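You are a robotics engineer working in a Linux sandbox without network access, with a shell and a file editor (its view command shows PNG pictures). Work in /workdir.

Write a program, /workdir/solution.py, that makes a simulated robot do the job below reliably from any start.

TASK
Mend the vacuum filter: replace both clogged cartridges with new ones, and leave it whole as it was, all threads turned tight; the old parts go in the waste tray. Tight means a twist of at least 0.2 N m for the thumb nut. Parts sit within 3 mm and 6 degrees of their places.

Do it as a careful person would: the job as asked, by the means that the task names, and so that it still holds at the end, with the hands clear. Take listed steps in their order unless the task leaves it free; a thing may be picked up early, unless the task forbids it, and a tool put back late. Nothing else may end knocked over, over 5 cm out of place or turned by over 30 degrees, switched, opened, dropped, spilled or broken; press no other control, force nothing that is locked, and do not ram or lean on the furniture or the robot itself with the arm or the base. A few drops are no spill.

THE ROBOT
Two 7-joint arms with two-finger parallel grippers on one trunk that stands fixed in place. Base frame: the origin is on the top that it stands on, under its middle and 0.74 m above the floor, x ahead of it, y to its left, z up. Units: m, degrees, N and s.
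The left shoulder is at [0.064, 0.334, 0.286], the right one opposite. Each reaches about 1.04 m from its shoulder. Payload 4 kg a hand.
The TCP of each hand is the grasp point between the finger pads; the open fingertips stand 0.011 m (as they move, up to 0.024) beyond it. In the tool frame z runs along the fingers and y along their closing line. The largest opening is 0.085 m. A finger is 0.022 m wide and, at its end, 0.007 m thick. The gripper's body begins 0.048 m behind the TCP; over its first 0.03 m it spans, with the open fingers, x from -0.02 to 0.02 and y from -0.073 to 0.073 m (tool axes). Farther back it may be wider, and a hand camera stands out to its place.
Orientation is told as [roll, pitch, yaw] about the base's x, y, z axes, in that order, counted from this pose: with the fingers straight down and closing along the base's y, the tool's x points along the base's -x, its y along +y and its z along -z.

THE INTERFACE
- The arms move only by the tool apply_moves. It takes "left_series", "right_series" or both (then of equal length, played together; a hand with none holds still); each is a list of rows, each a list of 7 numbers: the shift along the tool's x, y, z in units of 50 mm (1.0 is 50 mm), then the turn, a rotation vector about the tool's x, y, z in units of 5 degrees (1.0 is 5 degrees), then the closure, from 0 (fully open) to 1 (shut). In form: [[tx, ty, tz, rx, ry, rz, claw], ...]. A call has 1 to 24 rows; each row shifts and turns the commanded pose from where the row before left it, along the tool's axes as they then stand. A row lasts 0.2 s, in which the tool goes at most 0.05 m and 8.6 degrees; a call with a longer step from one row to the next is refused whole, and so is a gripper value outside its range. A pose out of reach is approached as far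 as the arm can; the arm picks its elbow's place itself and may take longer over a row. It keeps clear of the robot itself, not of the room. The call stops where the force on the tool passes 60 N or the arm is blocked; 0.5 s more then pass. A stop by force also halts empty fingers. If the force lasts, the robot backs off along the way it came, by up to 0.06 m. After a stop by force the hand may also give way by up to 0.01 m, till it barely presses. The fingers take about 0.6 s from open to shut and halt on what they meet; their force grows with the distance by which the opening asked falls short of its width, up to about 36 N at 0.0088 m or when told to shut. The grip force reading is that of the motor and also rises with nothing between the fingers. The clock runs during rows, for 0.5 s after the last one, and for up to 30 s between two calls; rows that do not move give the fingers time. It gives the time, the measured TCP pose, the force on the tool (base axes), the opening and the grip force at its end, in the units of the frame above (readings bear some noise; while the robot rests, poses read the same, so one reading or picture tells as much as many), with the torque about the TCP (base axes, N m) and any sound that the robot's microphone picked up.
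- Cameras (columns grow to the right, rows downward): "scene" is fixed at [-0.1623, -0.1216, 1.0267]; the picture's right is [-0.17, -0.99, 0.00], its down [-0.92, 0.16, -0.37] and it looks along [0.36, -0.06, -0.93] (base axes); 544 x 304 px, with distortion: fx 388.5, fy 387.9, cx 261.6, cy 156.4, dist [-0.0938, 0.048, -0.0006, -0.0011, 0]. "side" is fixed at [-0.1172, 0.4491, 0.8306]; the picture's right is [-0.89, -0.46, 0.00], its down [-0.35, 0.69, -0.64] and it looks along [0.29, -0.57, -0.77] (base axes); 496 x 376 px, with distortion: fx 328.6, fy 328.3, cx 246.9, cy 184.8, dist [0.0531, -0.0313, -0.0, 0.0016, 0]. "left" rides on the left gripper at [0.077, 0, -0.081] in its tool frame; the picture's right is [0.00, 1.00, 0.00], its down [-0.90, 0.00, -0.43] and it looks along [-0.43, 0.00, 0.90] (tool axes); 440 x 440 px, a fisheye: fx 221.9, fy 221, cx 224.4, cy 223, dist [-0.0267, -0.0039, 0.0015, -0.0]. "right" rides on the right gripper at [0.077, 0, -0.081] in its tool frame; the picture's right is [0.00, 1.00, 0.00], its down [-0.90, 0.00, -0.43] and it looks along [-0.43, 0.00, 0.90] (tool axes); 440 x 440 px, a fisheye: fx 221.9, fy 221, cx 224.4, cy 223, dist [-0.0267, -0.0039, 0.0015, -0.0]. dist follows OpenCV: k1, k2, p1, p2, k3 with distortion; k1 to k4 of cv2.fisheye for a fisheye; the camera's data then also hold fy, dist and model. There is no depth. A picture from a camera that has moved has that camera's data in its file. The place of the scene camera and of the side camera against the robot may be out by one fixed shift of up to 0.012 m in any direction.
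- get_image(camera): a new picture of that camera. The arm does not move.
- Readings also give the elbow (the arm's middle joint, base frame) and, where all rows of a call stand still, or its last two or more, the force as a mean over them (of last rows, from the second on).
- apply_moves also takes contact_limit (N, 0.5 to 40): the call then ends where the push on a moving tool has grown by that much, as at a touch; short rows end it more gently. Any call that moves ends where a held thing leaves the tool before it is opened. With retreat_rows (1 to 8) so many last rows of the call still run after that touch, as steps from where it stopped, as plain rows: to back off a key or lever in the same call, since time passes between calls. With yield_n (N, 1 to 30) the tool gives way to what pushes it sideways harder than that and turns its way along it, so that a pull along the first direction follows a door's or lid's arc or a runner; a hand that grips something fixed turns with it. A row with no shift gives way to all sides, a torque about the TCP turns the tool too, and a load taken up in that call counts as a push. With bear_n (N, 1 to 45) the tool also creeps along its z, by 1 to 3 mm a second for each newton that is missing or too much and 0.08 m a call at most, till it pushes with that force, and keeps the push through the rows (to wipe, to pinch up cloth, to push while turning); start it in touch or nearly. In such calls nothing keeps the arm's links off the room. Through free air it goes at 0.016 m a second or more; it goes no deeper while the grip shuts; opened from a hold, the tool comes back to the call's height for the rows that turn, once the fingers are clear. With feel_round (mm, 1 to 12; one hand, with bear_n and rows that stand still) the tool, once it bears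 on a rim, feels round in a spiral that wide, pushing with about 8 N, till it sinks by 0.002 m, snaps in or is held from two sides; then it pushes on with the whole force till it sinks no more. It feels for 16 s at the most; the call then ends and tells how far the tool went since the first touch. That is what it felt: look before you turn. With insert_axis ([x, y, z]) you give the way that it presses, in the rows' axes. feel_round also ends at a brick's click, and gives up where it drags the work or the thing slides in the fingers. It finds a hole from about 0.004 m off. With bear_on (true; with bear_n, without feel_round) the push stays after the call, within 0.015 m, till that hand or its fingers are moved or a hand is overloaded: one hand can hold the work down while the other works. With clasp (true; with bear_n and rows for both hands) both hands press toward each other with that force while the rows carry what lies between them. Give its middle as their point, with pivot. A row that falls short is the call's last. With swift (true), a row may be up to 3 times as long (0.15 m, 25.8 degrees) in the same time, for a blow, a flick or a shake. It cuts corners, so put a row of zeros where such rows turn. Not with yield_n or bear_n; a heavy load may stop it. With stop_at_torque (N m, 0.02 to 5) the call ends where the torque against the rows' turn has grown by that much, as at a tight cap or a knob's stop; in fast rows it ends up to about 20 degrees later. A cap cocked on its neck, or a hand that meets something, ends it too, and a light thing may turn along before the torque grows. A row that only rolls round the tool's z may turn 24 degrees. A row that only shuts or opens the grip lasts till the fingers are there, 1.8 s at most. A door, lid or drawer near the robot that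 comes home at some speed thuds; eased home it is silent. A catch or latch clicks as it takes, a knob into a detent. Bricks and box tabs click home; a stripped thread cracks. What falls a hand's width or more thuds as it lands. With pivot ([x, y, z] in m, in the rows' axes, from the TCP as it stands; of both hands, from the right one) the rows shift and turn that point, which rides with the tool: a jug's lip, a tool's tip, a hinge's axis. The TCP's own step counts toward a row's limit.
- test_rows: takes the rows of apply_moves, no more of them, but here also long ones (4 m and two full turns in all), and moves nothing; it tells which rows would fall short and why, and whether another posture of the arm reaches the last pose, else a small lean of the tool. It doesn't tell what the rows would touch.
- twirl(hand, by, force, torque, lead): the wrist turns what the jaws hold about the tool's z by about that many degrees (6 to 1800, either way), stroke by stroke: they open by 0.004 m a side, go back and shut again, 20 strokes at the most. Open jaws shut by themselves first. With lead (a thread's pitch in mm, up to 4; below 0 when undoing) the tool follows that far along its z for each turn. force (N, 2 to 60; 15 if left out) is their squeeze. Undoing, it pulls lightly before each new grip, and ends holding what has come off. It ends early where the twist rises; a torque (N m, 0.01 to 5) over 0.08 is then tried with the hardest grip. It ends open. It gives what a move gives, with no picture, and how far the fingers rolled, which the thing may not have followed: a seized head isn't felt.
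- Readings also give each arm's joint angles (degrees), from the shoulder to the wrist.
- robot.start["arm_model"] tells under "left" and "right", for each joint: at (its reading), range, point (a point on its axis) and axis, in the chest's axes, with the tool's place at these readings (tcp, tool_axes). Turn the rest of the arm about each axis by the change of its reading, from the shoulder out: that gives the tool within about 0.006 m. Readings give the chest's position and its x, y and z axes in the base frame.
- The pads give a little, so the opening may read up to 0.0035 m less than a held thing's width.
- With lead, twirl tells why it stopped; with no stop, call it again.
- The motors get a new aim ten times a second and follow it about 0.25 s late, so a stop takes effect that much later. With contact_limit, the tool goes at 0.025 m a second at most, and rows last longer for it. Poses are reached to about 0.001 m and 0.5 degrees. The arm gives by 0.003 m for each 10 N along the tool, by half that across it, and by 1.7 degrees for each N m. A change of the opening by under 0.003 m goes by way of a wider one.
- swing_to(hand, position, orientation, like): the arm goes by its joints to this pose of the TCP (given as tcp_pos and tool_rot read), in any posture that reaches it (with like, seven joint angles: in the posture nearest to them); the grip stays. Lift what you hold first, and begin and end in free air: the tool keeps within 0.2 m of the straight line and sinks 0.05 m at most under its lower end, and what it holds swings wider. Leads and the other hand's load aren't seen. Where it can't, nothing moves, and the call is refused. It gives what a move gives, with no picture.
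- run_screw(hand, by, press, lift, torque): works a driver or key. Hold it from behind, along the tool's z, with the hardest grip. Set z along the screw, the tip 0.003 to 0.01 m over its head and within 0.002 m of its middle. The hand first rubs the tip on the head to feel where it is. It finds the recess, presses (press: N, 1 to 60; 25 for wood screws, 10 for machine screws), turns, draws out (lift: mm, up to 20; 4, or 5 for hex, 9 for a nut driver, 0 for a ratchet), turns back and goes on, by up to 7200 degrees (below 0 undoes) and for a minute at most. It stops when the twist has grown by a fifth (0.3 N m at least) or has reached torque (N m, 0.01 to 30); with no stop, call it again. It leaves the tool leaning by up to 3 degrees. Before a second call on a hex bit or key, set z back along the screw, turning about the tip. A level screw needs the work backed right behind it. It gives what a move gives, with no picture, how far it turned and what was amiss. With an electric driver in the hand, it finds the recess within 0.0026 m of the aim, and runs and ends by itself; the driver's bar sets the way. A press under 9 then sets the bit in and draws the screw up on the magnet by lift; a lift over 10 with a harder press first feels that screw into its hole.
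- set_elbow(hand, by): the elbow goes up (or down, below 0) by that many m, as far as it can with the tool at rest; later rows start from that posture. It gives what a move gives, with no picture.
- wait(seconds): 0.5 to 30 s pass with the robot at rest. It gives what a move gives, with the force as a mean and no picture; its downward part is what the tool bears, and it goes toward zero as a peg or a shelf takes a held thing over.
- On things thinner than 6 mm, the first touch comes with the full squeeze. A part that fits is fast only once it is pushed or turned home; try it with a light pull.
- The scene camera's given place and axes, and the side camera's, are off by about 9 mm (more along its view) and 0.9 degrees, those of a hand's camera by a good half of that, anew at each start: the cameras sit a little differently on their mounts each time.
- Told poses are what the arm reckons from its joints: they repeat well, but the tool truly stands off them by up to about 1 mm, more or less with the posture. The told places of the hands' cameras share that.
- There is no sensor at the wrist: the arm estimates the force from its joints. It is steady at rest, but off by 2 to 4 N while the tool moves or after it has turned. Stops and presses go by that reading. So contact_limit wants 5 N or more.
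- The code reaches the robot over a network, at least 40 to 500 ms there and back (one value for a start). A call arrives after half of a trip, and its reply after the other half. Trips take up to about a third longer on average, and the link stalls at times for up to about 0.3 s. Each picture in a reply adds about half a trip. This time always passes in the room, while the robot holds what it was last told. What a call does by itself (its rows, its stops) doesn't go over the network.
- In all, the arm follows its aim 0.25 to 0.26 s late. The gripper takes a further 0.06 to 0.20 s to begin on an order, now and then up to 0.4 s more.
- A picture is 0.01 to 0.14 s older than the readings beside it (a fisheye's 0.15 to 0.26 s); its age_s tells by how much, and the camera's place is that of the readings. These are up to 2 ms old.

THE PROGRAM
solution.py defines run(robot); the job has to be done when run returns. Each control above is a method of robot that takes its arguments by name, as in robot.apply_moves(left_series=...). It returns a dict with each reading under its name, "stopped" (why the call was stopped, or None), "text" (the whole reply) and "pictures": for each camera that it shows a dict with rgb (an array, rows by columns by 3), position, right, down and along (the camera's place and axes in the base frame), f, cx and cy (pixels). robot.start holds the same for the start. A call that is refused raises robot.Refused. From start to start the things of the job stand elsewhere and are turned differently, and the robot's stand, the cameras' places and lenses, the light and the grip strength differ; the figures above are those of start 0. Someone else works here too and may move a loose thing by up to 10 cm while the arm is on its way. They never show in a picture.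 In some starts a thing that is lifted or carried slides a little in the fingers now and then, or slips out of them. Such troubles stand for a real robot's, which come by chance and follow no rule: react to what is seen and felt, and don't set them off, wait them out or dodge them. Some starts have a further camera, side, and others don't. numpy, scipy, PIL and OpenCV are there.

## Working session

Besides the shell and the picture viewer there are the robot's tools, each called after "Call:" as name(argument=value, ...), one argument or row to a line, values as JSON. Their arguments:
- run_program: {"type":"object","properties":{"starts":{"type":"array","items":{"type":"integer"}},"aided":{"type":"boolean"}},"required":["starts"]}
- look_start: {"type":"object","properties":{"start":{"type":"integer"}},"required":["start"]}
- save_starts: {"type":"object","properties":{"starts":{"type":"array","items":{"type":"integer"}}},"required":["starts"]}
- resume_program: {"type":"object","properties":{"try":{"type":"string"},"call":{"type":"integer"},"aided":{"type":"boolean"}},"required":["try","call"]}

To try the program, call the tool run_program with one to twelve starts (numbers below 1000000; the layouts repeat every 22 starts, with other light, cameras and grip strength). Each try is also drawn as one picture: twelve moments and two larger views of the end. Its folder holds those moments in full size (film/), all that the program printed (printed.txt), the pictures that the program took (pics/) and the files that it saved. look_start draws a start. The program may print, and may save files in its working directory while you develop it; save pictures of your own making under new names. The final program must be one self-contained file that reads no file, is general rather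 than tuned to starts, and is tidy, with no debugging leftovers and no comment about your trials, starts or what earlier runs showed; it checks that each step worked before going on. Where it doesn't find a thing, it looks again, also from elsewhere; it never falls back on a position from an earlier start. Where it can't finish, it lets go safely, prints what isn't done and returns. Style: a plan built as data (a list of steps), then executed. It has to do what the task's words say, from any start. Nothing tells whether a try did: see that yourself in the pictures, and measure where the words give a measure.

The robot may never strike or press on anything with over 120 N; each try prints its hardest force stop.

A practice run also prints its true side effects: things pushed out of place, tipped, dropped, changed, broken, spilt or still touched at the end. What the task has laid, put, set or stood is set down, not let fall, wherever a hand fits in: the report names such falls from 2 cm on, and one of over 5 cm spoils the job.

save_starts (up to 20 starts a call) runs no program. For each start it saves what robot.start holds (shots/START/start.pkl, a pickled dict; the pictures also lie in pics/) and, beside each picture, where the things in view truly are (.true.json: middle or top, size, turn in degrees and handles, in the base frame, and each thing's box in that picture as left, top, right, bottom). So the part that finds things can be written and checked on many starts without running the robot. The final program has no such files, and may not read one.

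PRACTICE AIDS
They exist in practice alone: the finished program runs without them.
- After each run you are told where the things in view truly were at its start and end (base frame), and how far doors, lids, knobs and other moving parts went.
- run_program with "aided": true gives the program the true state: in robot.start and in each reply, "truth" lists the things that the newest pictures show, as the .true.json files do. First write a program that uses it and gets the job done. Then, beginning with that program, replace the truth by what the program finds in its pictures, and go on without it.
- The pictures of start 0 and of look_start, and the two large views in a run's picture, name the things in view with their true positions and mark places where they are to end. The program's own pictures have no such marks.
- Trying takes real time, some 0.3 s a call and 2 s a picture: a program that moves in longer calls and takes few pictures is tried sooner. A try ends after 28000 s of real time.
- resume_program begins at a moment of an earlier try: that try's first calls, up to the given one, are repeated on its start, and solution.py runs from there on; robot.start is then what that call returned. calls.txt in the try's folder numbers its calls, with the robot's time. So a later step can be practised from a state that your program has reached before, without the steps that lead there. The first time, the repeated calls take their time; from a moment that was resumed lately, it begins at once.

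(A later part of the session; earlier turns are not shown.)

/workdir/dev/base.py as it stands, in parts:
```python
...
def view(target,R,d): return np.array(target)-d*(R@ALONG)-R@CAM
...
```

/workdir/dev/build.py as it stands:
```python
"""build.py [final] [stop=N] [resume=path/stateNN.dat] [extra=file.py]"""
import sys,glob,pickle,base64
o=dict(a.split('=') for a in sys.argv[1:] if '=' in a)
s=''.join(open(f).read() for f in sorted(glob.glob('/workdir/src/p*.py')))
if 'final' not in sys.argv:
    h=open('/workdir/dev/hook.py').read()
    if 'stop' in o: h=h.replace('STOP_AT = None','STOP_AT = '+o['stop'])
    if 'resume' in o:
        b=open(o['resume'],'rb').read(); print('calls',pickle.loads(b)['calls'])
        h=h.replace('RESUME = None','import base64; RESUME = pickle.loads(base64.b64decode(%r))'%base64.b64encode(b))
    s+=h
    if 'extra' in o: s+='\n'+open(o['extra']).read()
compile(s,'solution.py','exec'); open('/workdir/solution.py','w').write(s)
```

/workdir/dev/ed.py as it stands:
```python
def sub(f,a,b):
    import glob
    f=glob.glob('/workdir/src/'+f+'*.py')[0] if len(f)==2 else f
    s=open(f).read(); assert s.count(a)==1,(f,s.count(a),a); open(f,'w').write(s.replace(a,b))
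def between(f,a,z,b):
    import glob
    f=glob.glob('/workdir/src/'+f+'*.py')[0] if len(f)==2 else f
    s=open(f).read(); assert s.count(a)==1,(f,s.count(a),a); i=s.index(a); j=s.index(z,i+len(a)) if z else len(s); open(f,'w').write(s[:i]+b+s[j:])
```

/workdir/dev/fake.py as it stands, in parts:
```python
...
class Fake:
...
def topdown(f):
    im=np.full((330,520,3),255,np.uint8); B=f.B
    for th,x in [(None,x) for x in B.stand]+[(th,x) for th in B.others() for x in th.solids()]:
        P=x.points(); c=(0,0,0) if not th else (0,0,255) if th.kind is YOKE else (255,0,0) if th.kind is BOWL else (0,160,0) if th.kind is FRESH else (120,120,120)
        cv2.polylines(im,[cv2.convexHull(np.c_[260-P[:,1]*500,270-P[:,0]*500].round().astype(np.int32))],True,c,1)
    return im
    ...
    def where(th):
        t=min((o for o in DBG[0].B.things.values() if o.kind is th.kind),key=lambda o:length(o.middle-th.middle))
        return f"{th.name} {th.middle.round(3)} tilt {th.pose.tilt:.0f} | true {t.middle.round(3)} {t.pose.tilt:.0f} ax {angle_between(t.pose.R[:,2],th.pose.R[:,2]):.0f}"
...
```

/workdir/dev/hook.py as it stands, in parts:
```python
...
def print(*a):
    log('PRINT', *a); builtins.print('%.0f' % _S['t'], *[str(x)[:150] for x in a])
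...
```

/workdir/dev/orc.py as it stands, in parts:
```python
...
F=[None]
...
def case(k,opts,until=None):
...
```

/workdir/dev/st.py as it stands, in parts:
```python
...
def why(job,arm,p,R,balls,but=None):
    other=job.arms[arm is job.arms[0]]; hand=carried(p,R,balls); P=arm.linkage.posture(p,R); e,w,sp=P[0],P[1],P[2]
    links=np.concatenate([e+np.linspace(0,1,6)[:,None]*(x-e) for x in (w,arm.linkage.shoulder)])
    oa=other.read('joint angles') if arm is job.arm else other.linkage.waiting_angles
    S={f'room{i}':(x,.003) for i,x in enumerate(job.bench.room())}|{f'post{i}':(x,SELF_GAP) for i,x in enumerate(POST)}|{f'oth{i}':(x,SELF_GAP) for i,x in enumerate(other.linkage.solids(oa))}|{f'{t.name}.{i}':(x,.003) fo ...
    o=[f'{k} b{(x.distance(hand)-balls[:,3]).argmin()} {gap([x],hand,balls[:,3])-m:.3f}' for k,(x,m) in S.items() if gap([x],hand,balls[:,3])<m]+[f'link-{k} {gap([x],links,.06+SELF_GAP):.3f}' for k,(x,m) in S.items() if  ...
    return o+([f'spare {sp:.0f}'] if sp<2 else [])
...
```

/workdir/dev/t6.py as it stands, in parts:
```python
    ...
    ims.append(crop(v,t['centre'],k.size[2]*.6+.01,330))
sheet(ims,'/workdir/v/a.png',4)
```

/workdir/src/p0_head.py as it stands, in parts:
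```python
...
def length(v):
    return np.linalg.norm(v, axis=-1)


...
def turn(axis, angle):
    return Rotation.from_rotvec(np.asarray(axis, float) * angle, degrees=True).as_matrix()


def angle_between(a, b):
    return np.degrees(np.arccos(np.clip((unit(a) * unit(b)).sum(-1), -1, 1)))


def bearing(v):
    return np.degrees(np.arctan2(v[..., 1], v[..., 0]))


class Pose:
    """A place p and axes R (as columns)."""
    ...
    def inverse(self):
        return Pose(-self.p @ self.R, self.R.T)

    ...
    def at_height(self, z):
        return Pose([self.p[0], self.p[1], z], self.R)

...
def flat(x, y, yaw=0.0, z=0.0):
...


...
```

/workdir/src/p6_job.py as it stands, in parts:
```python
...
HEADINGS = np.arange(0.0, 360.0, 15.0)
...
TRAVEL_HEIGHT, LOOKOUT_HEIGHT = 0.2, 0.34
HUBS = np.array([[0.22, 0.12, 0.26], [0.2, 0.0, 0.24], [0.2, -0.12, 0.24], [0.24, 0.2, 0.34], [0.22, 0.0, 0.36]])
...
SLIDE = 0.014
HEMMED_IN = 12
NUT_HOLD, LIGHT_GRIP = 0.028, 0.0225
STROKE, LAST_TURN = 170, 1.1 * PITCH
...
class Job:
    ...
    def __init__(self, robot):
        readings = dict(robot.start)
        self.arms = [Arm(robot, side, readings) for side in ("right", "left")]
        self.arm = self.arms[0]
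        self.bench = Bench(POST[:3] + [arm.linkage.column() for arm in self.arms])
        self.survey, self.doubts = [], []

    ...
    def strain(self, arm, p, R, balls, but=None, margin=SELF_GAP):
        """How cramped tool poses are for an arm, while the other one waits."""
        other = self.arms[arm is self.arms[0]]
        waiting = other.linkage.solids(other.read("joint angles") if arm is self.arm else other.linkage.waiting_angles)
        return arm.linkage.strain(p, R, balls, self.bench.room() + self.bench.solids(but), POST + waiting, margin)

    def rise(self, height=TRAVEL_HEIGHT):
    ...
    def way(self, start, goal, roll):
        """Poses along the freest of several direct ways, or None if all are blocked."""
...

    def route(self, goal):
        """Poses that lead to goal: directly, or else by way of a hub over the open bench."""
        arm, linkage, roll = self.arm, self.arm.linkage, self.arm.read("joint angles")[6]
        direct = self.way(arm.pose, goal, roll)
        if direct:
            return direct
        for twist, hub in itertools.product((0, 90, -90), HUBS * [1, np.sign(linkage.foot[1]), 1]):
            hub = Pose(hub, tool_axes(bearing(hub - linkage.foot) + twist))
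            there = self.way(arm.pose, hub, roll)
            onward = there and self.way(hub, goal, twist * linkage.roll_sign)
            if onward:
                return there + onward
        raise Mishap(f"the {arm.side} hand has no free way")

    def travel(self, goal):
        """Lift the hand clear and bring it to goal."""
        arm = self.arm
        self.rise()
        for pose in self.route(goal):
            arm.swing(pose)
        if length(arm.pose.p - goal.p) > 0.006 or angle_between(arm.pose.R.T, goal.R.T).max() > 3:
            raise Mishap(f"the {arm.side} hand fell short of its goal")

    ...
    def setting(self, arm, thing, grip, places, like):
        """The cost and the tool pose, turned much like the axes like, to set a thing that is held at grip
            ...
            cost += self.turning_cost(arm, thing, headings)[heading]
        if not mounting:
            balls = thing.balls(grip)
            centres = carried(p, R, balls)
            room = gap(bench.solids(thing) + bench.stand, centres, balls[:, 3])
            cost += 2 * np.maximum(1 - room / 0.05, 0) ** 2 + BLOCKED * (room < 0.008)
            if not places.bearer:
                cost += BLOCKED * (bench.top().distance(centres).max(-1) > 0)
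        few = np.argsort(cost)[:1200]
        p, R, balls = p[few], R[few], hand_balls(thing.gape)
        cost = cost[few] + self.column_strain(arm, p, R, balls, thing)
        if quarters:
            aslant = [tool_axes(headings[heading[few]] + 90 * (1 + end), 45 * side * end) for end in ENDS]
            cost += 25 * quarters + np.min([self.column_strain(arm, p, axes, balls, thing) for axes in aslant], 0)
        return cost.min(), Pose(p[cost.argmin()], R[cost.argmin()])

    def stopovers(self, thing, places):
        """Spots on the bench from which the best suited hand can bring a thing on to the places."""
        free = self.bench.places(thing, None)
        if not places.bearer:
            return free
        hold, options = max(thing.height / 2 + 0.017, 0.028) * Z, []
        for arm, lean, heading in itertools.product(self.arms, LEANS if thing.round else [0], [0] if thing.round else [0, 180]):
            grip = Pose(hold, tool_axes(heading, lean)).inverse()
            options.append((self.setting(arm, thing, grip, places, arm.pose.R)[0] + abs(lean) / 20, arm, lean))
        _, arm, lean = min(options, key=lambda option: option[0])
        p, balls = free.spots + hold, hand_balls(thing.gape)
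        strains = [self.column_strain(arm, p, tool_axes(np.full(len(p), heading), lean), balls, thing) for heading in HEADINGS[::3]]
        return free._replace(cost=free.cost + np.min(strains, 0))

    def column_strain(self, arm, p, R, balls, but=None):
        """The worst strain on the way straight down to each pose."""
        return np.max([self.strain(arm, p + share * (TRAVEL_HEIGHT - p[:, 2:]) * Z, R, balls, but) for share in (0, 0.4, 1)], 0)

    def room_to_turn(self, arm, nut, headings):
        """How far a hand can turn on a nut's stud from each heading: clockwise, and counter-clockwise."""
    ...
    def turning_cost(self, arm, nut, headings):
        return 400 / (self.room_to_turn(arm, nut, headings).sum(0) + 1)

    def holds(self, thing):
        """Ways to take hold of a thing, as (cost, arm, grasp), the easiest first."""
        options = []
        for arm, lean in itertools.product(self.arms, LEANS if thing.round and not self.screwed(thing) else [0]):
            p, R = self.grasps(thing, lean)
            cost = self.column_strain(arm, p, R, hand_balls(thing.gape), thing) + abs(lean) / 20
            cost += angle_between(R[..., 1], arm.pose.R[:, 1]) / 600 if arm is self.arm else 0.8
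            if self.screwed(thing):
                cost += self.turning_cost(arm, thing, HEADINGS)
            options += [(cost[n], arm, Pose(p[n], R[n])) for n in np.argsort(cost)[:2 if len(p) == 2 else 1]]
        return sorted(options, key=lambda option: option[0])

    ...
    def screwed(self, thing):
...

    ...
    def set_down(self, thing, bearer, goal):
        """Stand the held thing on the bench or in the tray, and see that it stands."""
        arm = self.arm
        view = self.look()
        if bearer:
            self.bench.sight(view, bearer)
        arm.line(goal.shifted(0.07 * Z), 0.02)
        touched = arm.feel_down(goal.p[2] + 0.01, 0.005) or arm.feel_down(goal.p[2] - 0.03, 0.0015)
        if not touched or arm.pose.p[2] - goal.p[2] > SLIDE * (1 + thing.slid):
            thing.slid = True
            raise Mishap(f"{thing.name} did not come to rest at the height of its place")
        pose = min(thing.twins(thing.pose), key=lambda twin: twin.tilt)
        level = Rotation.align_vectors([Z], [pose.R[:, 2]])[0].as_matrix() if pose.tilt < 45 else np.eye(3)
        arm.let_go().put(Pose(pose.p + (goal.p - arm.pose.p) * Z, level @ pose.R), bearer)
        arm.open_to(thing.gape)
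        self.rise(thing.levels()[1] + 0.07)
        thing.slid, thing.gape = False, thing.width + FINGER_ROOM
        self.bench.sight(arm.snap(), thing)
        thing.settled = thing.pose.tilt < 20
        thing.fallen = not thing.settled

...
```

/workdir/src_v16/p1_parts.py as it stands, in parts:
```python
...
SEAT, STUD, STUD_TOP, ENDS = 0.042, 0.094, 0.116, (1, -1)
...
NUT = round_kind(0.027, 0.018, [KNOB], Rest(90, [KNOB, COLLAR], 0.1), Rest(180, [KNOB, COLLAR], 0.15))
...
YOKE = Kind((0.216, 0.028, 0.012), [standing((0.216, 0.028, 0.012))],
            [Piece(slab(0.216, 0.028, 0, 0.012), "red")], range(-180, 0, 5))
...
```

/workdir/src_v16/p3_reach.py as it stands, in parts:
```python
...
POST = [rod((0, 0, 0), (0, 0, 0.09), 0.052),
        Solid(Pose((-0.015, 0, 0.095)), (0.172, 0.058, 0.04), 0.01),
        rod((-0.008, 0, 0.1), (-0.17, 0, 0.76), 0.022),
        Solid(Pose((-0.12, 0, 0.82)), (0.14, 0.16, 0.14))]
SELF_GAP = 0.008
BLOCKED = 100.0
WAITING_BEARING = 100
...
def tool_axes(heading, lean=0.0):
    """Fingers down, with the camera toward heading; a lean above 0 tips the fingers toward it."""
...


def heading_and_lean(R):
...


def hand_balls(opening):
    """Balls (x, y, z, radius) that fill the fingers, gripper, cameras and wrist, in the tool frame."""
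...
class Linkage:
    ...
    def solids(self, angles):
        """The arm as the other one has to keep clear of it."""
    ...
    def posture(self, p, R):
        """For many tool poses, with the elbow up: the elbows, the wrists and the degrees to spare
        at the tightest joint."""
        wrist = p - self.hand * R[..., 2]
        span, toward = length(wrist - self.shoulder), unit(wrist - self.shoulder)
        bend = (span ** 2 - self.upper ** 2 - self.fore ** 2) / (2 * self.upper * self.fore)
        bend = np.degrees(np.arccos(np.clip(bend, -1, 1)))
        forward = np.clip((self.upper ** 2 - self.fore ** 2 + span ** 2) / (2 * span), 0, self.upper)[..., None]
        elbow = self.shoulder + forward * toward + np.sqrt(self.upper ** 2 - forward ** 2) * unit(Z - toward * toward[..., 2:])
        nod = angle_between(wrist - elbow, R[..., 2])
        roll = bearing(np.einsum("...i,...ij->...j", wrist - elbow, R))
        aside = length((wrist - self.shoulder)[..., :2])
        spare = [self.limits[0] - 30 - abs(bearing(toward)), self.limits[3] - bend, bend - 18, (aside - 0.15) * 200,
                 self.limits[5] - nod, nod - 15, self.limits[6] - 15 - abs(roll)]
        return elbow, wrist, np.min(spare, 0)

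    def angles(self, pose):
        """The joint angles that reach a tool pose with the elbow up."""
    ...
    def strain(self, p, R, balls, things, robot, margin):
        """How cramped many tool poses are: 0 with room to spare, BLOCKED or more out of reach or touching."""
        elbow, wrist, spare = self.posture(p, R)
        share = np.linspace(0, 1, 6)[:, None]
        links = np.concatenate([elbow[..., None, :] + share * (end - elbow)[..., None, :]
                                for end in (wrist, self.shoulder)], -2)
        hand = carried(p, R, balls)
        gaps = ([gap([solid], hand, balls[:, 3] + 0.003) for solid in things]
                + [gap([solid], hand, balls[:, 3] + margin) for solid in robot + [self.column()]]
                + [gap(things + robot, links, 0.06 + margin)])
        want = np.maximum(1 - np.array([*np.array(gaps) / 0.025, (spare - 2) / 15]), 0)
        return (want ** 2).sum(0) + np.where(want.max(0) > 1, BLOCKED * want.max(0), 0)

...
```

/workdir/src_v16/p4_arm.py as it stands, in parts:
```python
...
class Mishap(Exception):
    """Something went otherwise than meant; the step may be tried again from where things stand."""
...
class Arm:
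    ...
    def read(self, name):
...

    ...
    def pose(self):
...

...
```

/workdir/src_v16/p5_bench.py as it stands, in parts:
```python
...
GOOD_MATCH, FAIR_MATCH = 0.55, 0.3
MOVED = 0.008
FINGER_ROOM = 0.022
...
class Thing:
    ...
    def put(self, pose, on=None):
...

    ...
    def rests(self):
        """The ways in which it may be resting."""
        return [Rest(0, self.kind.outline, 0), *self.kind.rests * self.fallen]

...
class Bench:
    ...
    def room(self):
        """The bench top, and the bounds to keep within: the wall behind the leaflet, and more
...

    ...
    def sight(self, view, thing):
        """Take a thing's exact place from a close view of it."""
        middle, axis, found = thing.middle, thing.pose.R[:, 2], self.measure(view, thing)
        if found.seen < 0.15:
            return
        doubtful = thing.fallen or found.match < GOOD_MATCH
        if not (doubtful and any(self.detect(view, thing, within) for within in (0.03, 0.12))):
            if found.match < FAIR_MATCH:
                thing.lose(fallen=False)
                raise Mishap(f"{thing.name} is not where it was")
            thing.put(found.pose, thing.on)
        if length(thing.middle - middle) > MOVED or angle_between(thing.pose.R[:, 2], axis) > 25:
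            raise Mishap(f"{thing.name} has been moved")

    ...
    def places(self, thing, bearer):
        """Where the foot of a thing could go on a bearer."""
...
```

```bash
cd /workdir/dev; grep -h "FAIL\|no \|\['" /tmp/b1.txt /tmp/b2.txt | tr -s ' ' | cut -c1-300 | tail -n +5; python3 - <<'E'
from ed import *
sub('p3','BLOCKED = 100.0','BLOCKED = 1000.0')
sub('p3','''        spare = [self.limits[0] - 30 - abs(bearing(toward)), self.limits[3] - bend, bend - 18, (aside - 0.15) * 200,
                 self.limits[5] - nod, nod - 15, self.limits[6] - 15 - abs(roll)]''','''        spare = [self.limits[0] - 30 - abs(bearing(toward)), (aside - 0.15) * 200,
                 self.limits[3] - bend, (self.upper + self.fore - 0.004 - span) * 300,
                 self.limits[5] - nod, nod - 15, self.limits[6] - 15 - abs(roll)]''')
sub('p3','''        return (want ** 2).sum(0) + np.where(want.max(0) > 1, BLOCKED * want.max(0), 0)''','''        return np.where(want.max(0) > 1, BLOCKED * want.max(0), (want ** 2 + 5 * want ** 8).sum(0))''')
sub('p3','''"""How cramped many tool poses are: 0 with room to spare, BLOCKED or more out of reach or touching."""''','''"""How cramped many tool poses are: 0 with room to spare, steeply more near a limit, and BLOCKED
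        or more out of reach or touching."""''')

sub('p6','self.survey, self.doubts = [], []','self.survey, self.dead_ends, self.doubts = [], [], []')
sub('p6','''        return arm.linkage.strain(p, R, balls, self.bench.room() + self.bench.solids(but), POST + waiting, margin)
''','''        strain = arm.linkage.strain(p, R, balls, self.bench.room() + self.bench.solids(but), POST + waiting, margin)
        for end in (end for whose, end in self.dead_ends if whose is arm):
            strain += BLOCKED * ((length(p - end.p) < 0.04) & (angle_between(R[..., 0], end.R[:, 0]) < 18))
        return strain
''')
between('p6','    def route(self, goal):','    def travel','''    def route(self, goal):
        """Poses that lead to goal: directly, or else in the fewest legs by way of places high over
        its two ends and of hubs over the open bench. A goal with no route is shunned for a while."""
        arm, linkage = self.arm, self.arm.linkage
        vias = [goal, goal.at_height(LOOKOUT_HEIGHT), arm.pose.at_height(LOOKOUT_HEIGHT), linkage.waiting_pose]
        vias[3:3] = [Pose(hub, tool_axes(bearing(hub - linkage.foot) + twist))
                     for twist in (0, 90, -90) for hub in HUBS * [1, np.sign(linkage.foot[1]), 1]]
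        reached = [(arm.pose, arm.read("joint angles")[6], [])]
        for start, roll, poses in reached:
            for via in list(vias):
                leg = self.way(start, via, roll)
                if leg and via is goal:
                    return poses + leg
                if leg:
                    vias.remove(via)
                    reached.append((via, linkage.angles(via)[6], poses + leg))
        self.dead_ends = self.dead_ends[-5:] + [(arm, goal)]
        raise Mishap(f"the {arm.side} hand has no free way")

''')
sub('p6','''        few = np.argsort(cost)[:1200]
        p, R, balls = p[few], R[few], hand_balls(thing.gape)
        cost = cost[few] + self.column_strain(arm, p, R, balls, thing)
        if quarters:
            aslant = [tool_axes(headings[heading[few]] + 90 * (1 + end), 45 * side * end) for end in ENDS]
            cost += 25 * quarters + np.min([self.column_strain(arm, p, axes, balls, thing) for axes in aslant], 0)
        return cost.min(), Pose(p[cost.argmin()], R[cost.argmin()])
''','''        total, balls = np.full(len(cost), np.inf), hand_balls(thing.gape)
        for few in np.array_split(np.argsort(cost), 1 + len(cost) // 400):
            if cost[few[0]] >= min(total.min(), BLOCKED):
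                break
            total[few] = cost[few] + self.column_strain(arm, p[few], R[few], balls, thing)
            if quarters:
                aslant = [tool_axes(headings[heading[few]] + 90 * (1 + end), 45 * side * end) for end in ENDS]
                total[few] += np.min([self.column_strain(arm, p[few], axes, balls, thing) for axes in aslant], 0)
        return total.min() + EXTRA_LEG * quarters, Pose(p[total.argmin()], R[total.argmin()])
''')
between('p6','    def stopovers(self, thing, places):','    def column_strain','''    def stopovers(self, thing, places):
        """Spots on the bench, the better the more easily a hand can bring a thing on from there to the places."""
        free = self.bench.places(thing, None)
        if not places.bearer:
            return free
        hold, balls = max(thing.height / 2 + 0.017, 0.028) * Z, hand_balls(thing.gape)
        p, costs = free.spots + hold, [np.full(len(free.spots), EXTRA_LEG)]
        for arm in self.arms:
            onward, lean = min(
                (self.setting(arm, thing, Pose(hold, tool_axes(heading, lean)).inverse(), places, arm.pose.R)[0] + abs(lean) / 20, lean)
                for lean in LEANS for heading in ([0] if thing.round else [0, 180]))
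            if onward < EXTRA_LEG:
                costs += [onward + self.column_strain(arm, p, tool_axes(np.full(len(p), heading), lean), balls, thing)
                          for heading in HEADINGS[::3]]
        return free._replace(cost=free.cost + np.min(costs, 0))

''')
sub('p6','HEMMED_IN = 12\n','HEMMED_IN, EXTRA_LEG = 12, 60.0\n')
sub('p6','''        return 400 / (self.room_to_turn(arm, nut, headings).sum(0) + 1)''','''        room = self.room_to_turn(arm, nut, headings).sum(0)
        return 400 / (room + 1) + BLOCKED * (room < 30)''')
sub('p6','LEANS if thing.round and not self.screwed(thing) else [0]):','[0] if thing.kind in (NUT, YOKE) and thing.on is self.bench.manifold else LEANS):')
sub('p6','''        thing.slid, thing.gape = False, thing.width + FINGER_ROOM
''','''        thing.fallen, thing.slid, thing.gape = thing.slid, False, thing.width + FINGER_ROOM
''')
sub('p5','''        doubtful = thing.fallen or found.match < GOOD_MATCH
''','''        doubtful = found.match < GOOD_MATCH or (thing.fallen and length(middle - view.eye) < CLOSE)
''')
sub('p5','''"""Take a thing's exact place from a close view of it."""''','''"""Take a thing's exact place from a view of it; from a close one also which way up it has fallen."""''')
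sub('p5','MOVED = 0.008','MOVED, CLOSE = 0.008, 0.23')
E
grep -n "BLOCKED" ../src/p6* | cut -c1-170; pkill -f orc.py;  python3 orc.py 29 dbg=9 | cut -c1-170 | head -40
```

```text
58 FAIL@21 takes 70 sim 3097 cpu 330 [moved new c 1 to [ 0.045 -0.167] ]; new c 1 has been moved; [dropped nut 2 [0.274 0.243 0.009] 180 ]; nut 2 slipped out of the fingers; 11x nut 2 does not get to the manifold 
33:            strain += BLOCKED * ((length(p - end.p) < 0.04) & (angle_between(R[..., 0], end.R[:, 0]) < 18))
50:        if strain[best].max() >= max(BLOCKED, 1.1 * strain[best, 0]):
52:        narrow = self.strain(arm, p[best], R[best], balls + [0, 0, 0, 0.035], margin=0.0) >= BLOCKED
214:        cost = places.cost[spot] + angle_between(R[..., 1], like[:, 1]) / 300 + BLOCKED * (arm.linkage.posture(p, R)[2] < 2)
221:            cost += 2 * np.maximum(1 - room / 0.05, 0) ** 2 + BLOCKED * (room < 0.008)
223:                cost += BLOCKED * (bench.top().distance(centres).max(-1) > 0)
226:            if cost[few[0]] >= min(total.min(), BLOCKED):
259:        strain[[0, -1]] = BLOCKED
260:        stops = twists[strain >= BLOCKED] - np.clip(wrap(headings - ahead), -160, 160)[..., None]
265:        return 400 / (room + 1) + BLOCKED * (room < 30)
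281:        choice, least = None, BLOCKED
353:        if cost.min() < BLOCKED - 10:
360:        thing.lose(missed=cost.min() >= BLOCKED - 10)
443:            if cost >= BLOCKED or (thing.slid and bearer is self.bench.manifold):
446:            if cost >= BLOCKED:
548:        if cost >= BLOCKED:
       measure manifold 0.90 1.00
       measure manifold 0.90 1.00
       take_up left [137.   0.] nut 2 [0.146 0.043 0.13 ] tilt 0 | true [0.146 0.044 0.129] 0 ax 0
   [dropped nut 2 [0.251 0.023 0.009] 180 ]
       let_go left [137.   0.] nut 2 [0.146 0.043 0.168] tilt 0 | true [0.251 0.023 0.009] 180 ax 180
unscrew the second thumb nut: nut 2 slipped out of the fingers
       measure manifold 0.90 1.00
       measure manifold 0.90 1.00
unscrew the second thumb nut: the fingers did not find nut 2
       detect True (0.12,) nut 2 [0.249 0.025 0.009] tilt 180 | true [0.251 0.023 0.009] 180 ax 0
       measure nut 2 0.90 1.00
       measure nut 2 0.90 1.00
       detect True (0.03,) nut 2 [0.251 0.023 0.009] tilt 180 | true [0.251 0.023 0.009] 180 ax 0
       take_up right [180.  20.] nut 2 [0.251 0.022 0.009] tilt 180 | true [0.251 0.022 0.009] 180 ax 0
       let_go right [180.  20.] nut 2 [0.084 0.16  0.009] tilt 180 | true [0.084 0.16  0.009] 180 ax 0
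       measure nut 2 0.90 1.00
Traceback (most recent call last):
  File "/workdir/dev/orc.py", line 68, in case
    try: ok=attempt(job,*step)
            ~~~~~~~^^^^^^^^^^^
  File "<string>", line 1606, in attempt
  File "<string>", line 1430, in move
  File "<string>", line 1359, in set_down
  File "<string>", line 954, in sight
  File "<string>", line 954, in <genexpr>
  File "/workdir/dev/fake.py", line 153, in g
    r=f(s,*a,**k)
  File "<string>", line 928, in detect
  File "<string>", line 928, in <lambda>
  File "<string>", line 820, in rest_at
  File "<string>", line 817, in rests
TypeError: can't multiply sequence by non-int of type 'numpy.bool'

29 FAIL@9 takes 3 sim 462 cpu 24  ['twirl air']
```

```bash
cd /workdir/dev; python3 - <<'E'
from ed import *
sub('p5','*self.kind.rests * self.fallen]','*(self.kind.rests if self.fallen else ())]')
E
python3 orc.py 58 | cut -c1-300 & timeout 300 python3 orc.py 29 dbg=9 | grep -v "measure\|detect" | cut -c1-170 | head -30; wait
```

```text
       take_up left [137.   0.] nut 2 [0.146 0.043 0.13 ] tilt 0 | true [0.146 0.044 0.129] 0 ax 0
   [dropped nut 2 [0.251 0.023 0.009] 180 ]
       let_go left [137.   0.] nut 2 [0.146 0.043 0.168] tilt 0 | true [0.251 0.023 0.009] 180 ax 180
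unscrew the second thumb nut: nut 2 slipped out of the fingers
unscrew the second thumb nut: the fingers did not find nut 2
       take_up right [180.  20.] nut 2 [0.251 0.022 0.009] tilt 180 | true [0.251 0.022 0.009] 180 ax 0
       let_go right [180.  20.] nut 2 [0.084 0.16  0.009] tilt 180 | true [0.084 0.16  0.009] 180 ax 0
       take_up right [-165.   50.] nut 2 [0.084 0.161 0.009] tilt 180 | true [0.084 0.161 0.009] 180 ax 0
       let_go right [-90. -40.] nut 2 [ 0.276 -0.32   0.013] tilt 90 | true [ 0.276 -0.32   0.013] 90 ax 0
       take_up right [ 90. -30.] nut 2 [ 0.275 -0.321  0.013] tilt 90 | true [ 0.275 -0.32   0.013] 90 ax 0
       let_go right [-165.   60.] nut 2 [0.02  0.16  0.008] tilt 0 | true [0.02  0.16  0.009] 0 ax 0
[moved new cartridge 1 to [ 0.234 -0.294] ]
fit the first new cartridge: new cartridge 1 has been moved
29 OK takes 18 sim 1825 cpu 64  ['twirl air']
58 OK takes 19 sim 1969 cpu 70 [moved new c 1 to [ 0.045 -0.167] ]; new c 1 has been moved;    [dropped nut 2 [0.274 0.243 0.009] 180 ]; nut 2 slipped out of the fingers 
```

```bash
cd /workdir/dev; cat > rep.sh <<'E'
cat /tmp/b1.txt /tmp/b2.txt | grep -c "^[0-9]"; grep -h "FAIL\|no \|\['\|does not" /tmp/b1.txt /tmp/b2.txt | sed "s/\['twirl air'\]//" | grep "FAIL\|no \|\['\|does not" | sed 's/ slipped out of the fingers/ slip/g; s/the fingers did not find/miss/g; s/ has been moved/ mv/g; s/no hand could get at/NOHAND/g' | tr -s ' ' | cut -c1-330
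E
(python3 orc.py 22:110 > /tmp/b1.txt 2>&1 &) ; (python3 orc.py 110:198 > /tmp/b2.txt 2>&1 &); sleep 575; sh rep.sh
```

```text
43
25 FAIL@9 takes 2 sim 414 cpu 14 [dropped nut 2 [0.08 0.029 0.009] 0 ]; nut 2 slip; 11x NOHAND nut 2 
36 OK takes 17 sim 1882 cpu 21 [moved new c 2 to [ 0.479 -0.165] ]; new c 2 mv; there is no room to turn nut 2 
38 OK takes 18 sim 1887 cpu 45 [moved nut 1 to [ 0.2 -0.311] ]; nut 1 mv; [dropped nut 1 [ 0.228 -0.389 0.014] 90 ]; nut 1 slip; 2x NOHAND nut 1 
123 FAIL@21 takes 15 sim 1206 cpu 28 [moved nut 1 to [ 0.41 -0.132] ]; nut 1 mv; [dropped nut 2 [0.088 0.041 0.009] 0 ]; nut 2 slip; 11x NOHAND nut 2 
125 OK takes 16 sim 1677 cpu 20 tray mv; [dropped old c 2 [0.065 0.087 0.028] 0 ]; old c 2 slip; miss old c 2; 2x NOHAND old c 2; [moved new c 2 to [ 0.125 -0.161] ]; new c 2 mv 
```

```bash
sleep 575
```

```text
(no output)
```

```bash
sleep 575; cd /workdir/dev; sh rep.sh
```

```text
133
25 FAIL@9 takes 2 sim 414 cpu 14 [dropped nut 2 [0.08 0.029 0.009] 0 ]; nut 2 slip; 11x NOHAND nut 2 
36 OK takes 17 sim 1882 cpu 21 [moved new c 2 to [ 0.479 -0.165] ]; new c 2 mv; there is no room to turn nut 2 
38 OK takes 18 sim 1887 cpu 45 [moved nut 1 to [ 0.2 -0.311] ]; nut 1 mv; [dropped nut 1 [ 0.228 -0.389 0.014] 90 ]; nut 1 slip; 2x NOHAND nut 1 
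39 FAIL@17 takes 67 sim 2890 cpu 286 [moved new c 1 to [ 0.01 -0.112] ]; new c 1 mv; new c 2 mv; [dropped bowl 1 [0.412 0.229 0.034] 180 ]; bowl 1 slip; 11x bowl 1 does not get to the manifold 
70 OK takes 18 sim 1988 cpu 34 [dropped old c 1 [ 0.077 -0.061 0.019] 90 ]; old c 1 slip; miss old c 1; 5x NOHAND old c 1; [moved old c 1 to [ 0.066 -0.214] ]; old c 1 mv; tray mv 
75 OK takes 15 sim 1666 cpu 25 tray mv; [moved yoke to [0.082 0.077] ]; yoke mv; 3x NOHAND yoke 
77 OK takes 20 sim 2089 cpu 107 [moved new c 1 to [ 0.141 -0.201] ]; new c 1 mv; [dropped nut 2 [0.019 0.123 0.009] 180 ]; nut 2 slip; nut 2 does not get to the manifold 
123 FAIL@21 takes 15 sim 1206 cpu 28 [moved nut 1 to [ 0.41 -0.132] ]; nut 1 mv; [dropped nut 2 [0.088 0.041 0.009] 0 ]; nut 2 slip; 11x NOHAND nut 2 
125 OK takes 16 sim 1677 cpu 20 tray mv; [dropped old c 2 [0.065 0.087 0.028] 0 ]; old c 2 slip; miss old c 2; 2x NOHAND old c 2; [moved new c 2 to [ 0.125 -0.161] ]; new c 2 mv 
148 OK takes 18 sim 1823 cpu 29 [dropped bowl 1 [ 0.072 -0.154 0.034] 180 ]; bowl 1 slip; miss bowl 1; [moved bowl 1 to [0.269 0.089] ]; bowl 1 mv; NOHAND bowl 1 
171 OK takes 20 sim 2172 cpu 33 [moved new c 1 to [-0.004 -0.241] ]; new c 1 mv; [dropped new c 2 [ 0.152 -0.304 0.019] 90 ]; new c 2 slip; 3x NOHAND new c 2; nut 1 is off its place 
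178 OK takes 16 sim 1952 cpu 28 [dropped yoke [0.198 0.034 0.006] 0 ]; yoke slip; 2x NOHAND yoke; [moved yoke to [ 0.221 -0.039] ]; yoke mv; NOHAND yoke 
```

```bash
cd /workdir/dev; timeout 100 python3 orc.py 39 dbg=17 | grep -v "measure\|detect" | cut -c1-170 | head -14; cat > /tmp/d6.py <<'E'
import sys; sys.path.insert(0,'/workdir/dev')
from orc import *
from st import why
job=case(39,{},17); B=job.bench; t=B.things['bowl 1']; cv2.imwrite('/workdir/v/a.png',topdown(F[0]))
t.put(flat(.412,.229,0,.068)*Pose(R=turn(Y,180))); t.fallen=True; pl=job.stopovers(t,B.places(t,B.manifold))
for c,a,g in job.holds(t):
    if c<BLOCKED: s,P=job.setting(a,t,g.inverse()*t.pose,pl,g.R); print('%.1f'%c,a.side,np.round(heading_and_lean(g.R)),'%.1f'%s,P.p.round(3),np.round(heading_and_lean(P.R)),why(job,a,P.p,P.R,hand_balls(t.gape),t))
E
python3 /tmp/d6.py
```

```text
0.3 left [60.  0.] 121.4 [0.42  0.288 0.051] [120.   0.] []
0.8 left [60. 10.] 122.3 [0.42  0.272 0.051] [-75.  10.] []
1.0 right [180.   0.] 122.8 [0.404 0.24  0.051] [30.  0.] []
1.1 left [-120.  -10.] 122.2 [0.42  0.32  0.051] [-105.  -10.] []
1.1 left [60. 20.] 122.3 [0.42  0.32  0.051] [75. 20.] []
1.3 right [-165.  -10.] 120.7 [0.42  0.256 0.051] [-165.  -10.] []
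1.3 right [45. 10.] 121.2 [0.404 0.272 0.051] [30. 10.] []
1.4 left [-120.  -20.] 122.0 [0.42  0.32  0.051] [-105.  -20.] []
1.7 left [60. 30.] 2039.4 [0.368 0.336 0.028] [105. -60.] ['room0 b20 -0.024']
1.8 right [ 0. 20.] 120.7 [0.42  0.272 0.051] [15. 20.] []
1.8 right [-150.  -20.] 120.6 [0.42  0.272 0.051] [-165.  -20.] []
2.3 right [15. 30.] 2037.6 [ 0.036 -0.196  0.028] [-15. -60.] ['room0 b20 -0.024', 'manifold.1 b20 -0.014', 'col b5 -0.008', 'link-leaflet.1 -0.007']
2.5 left [-105.  -30.] 2427.8 [ 0.004 -0.172  0.028] [-15.  60.] ['room2 b19 -0.008', 'link-room2 -0.023', 'link-post2 -0.019']
2.7 right [150. -30.] 2055.3 [0.004 0.14  0.028] [15. 60.] ['room2 b19 -0.008', 'post0 b4 -0.003', 'link-room2 -0.023', 'link-post2 -0.009']
2.8 right [15. 40.] 1265.4 [ 0.068 -0.196  0.028] [-15. -50.] ['room0 b20 -0.004', 'manifold.1 b20 -0.005', 'manifold.2 b15 -0.003', 'col b4 -0.002']
3.5 right [15. 50.] 1679.6 [ 0.2   -0.304  0.028] [ 75. -40.] []
3.5 right [150. -40.] 2312.5 [0.083 0.2   0.028] [150.  50.] []
3.6 left [105. -40.] 3079.5 [ 0.021 -0.167  0.028] [-30.  50.] ['link-post2 -0.049']
4.0 left [105. -50.] 2390.6 [0.424 0.304 0.028] [105.  40.] ['room1 b19 -0.024', 'link-room1 -0.033', 'link-leaflet.1 -0.011']
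4.8 left [75. 40.] 1216.8 [0.368 0.336 0.028] [105. -50.] ['room0 b20 -0.004']
7.9 right [15. 60.] 1461.4 [ 0.212 -0.271  0.028] [ 90. -30.] []
```

View /workdir/v/a.png

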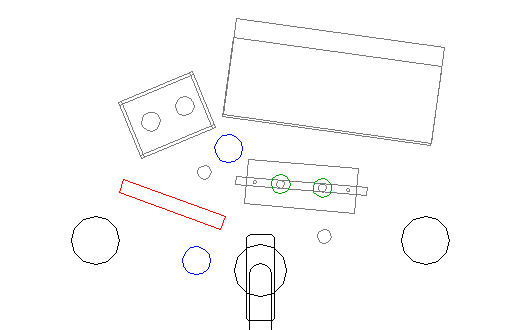

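```bash
cd /workdir/dev; python3 - <<'E'
from ed import *
sub('p6','''                total[few] += np.min([self.column_strain(arm, p[few], axes, balls, thing) for axes in aslant], 0)
''','''                strains = [self.column_strain(arm, p[few], axes, balls, thing) for axes in aslant]
                total[few] += np.min(strains, 0, initial=EXTRA_LEG / 2)
''')
sub('p6','''        p, costs = free.spots + hold, [np.full(len(free.spots), EXTRA_LEG)]''','''        p, costs = free.spots + hold, []''')
sub('p6','''            if onward < EXTRA_LEG:
                costs += [onward + self.column_strain(arm, p, tool_axes(np.full(len(p), heading), lean), balls, thing)
                          for heading in HEADINGS[::3]]
        return free._replace(cost=free.cost + np.min(costs, 0))''','''            costs += [onward + self.column_strain(arm, p, tool_axes(np.full(len(p), heading), lean), balls, thing)
                      for heading in HEADINGS[::3]]
        return free._replace(cost=free.cost + np.min(costs, 0, initial=EXTRA_LEG))''')
E
sleep 240; sh rep.sh | tail -n +1 | grep -v "^\(25\|36\|38\|39\|70\|75\|77\|123\|125\|148\|171\|178\) "; timeout 300 python3 orc.py 39 | cut -c1-300
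```

```text
156
85 FAIL@16 takes 10 sim 910 cpu 30 tray mv; [dropped new c 2 [ 0.479 -0.208 0.019] 90 ]; new c 2 slip; 11x NOHAND new c 2 
39 OK takes 20 sim 2059 cpu 49 [moved new c 1 to [ 0.01  -0.112] ]; new c 1 has been moved; new c 2 has been moved;    [dropped bowl 1 [0.412 0.229 0.034] 180 ]; bowl 1 slipped out of the fingers 
```

```bash
cd /workdir; pkill -f orc.py; python3 dev/build.py; cd dev; (python3 orc.py 200:330 slip=0.3 jit=0.02 > /tmp/b1.txt 2>&1 &) ; (python3 orc.py 330:460 slip=0.3 jit=0.02 > /tmp/b2.txt 2>&1 &)
```

```text
(no output)
```

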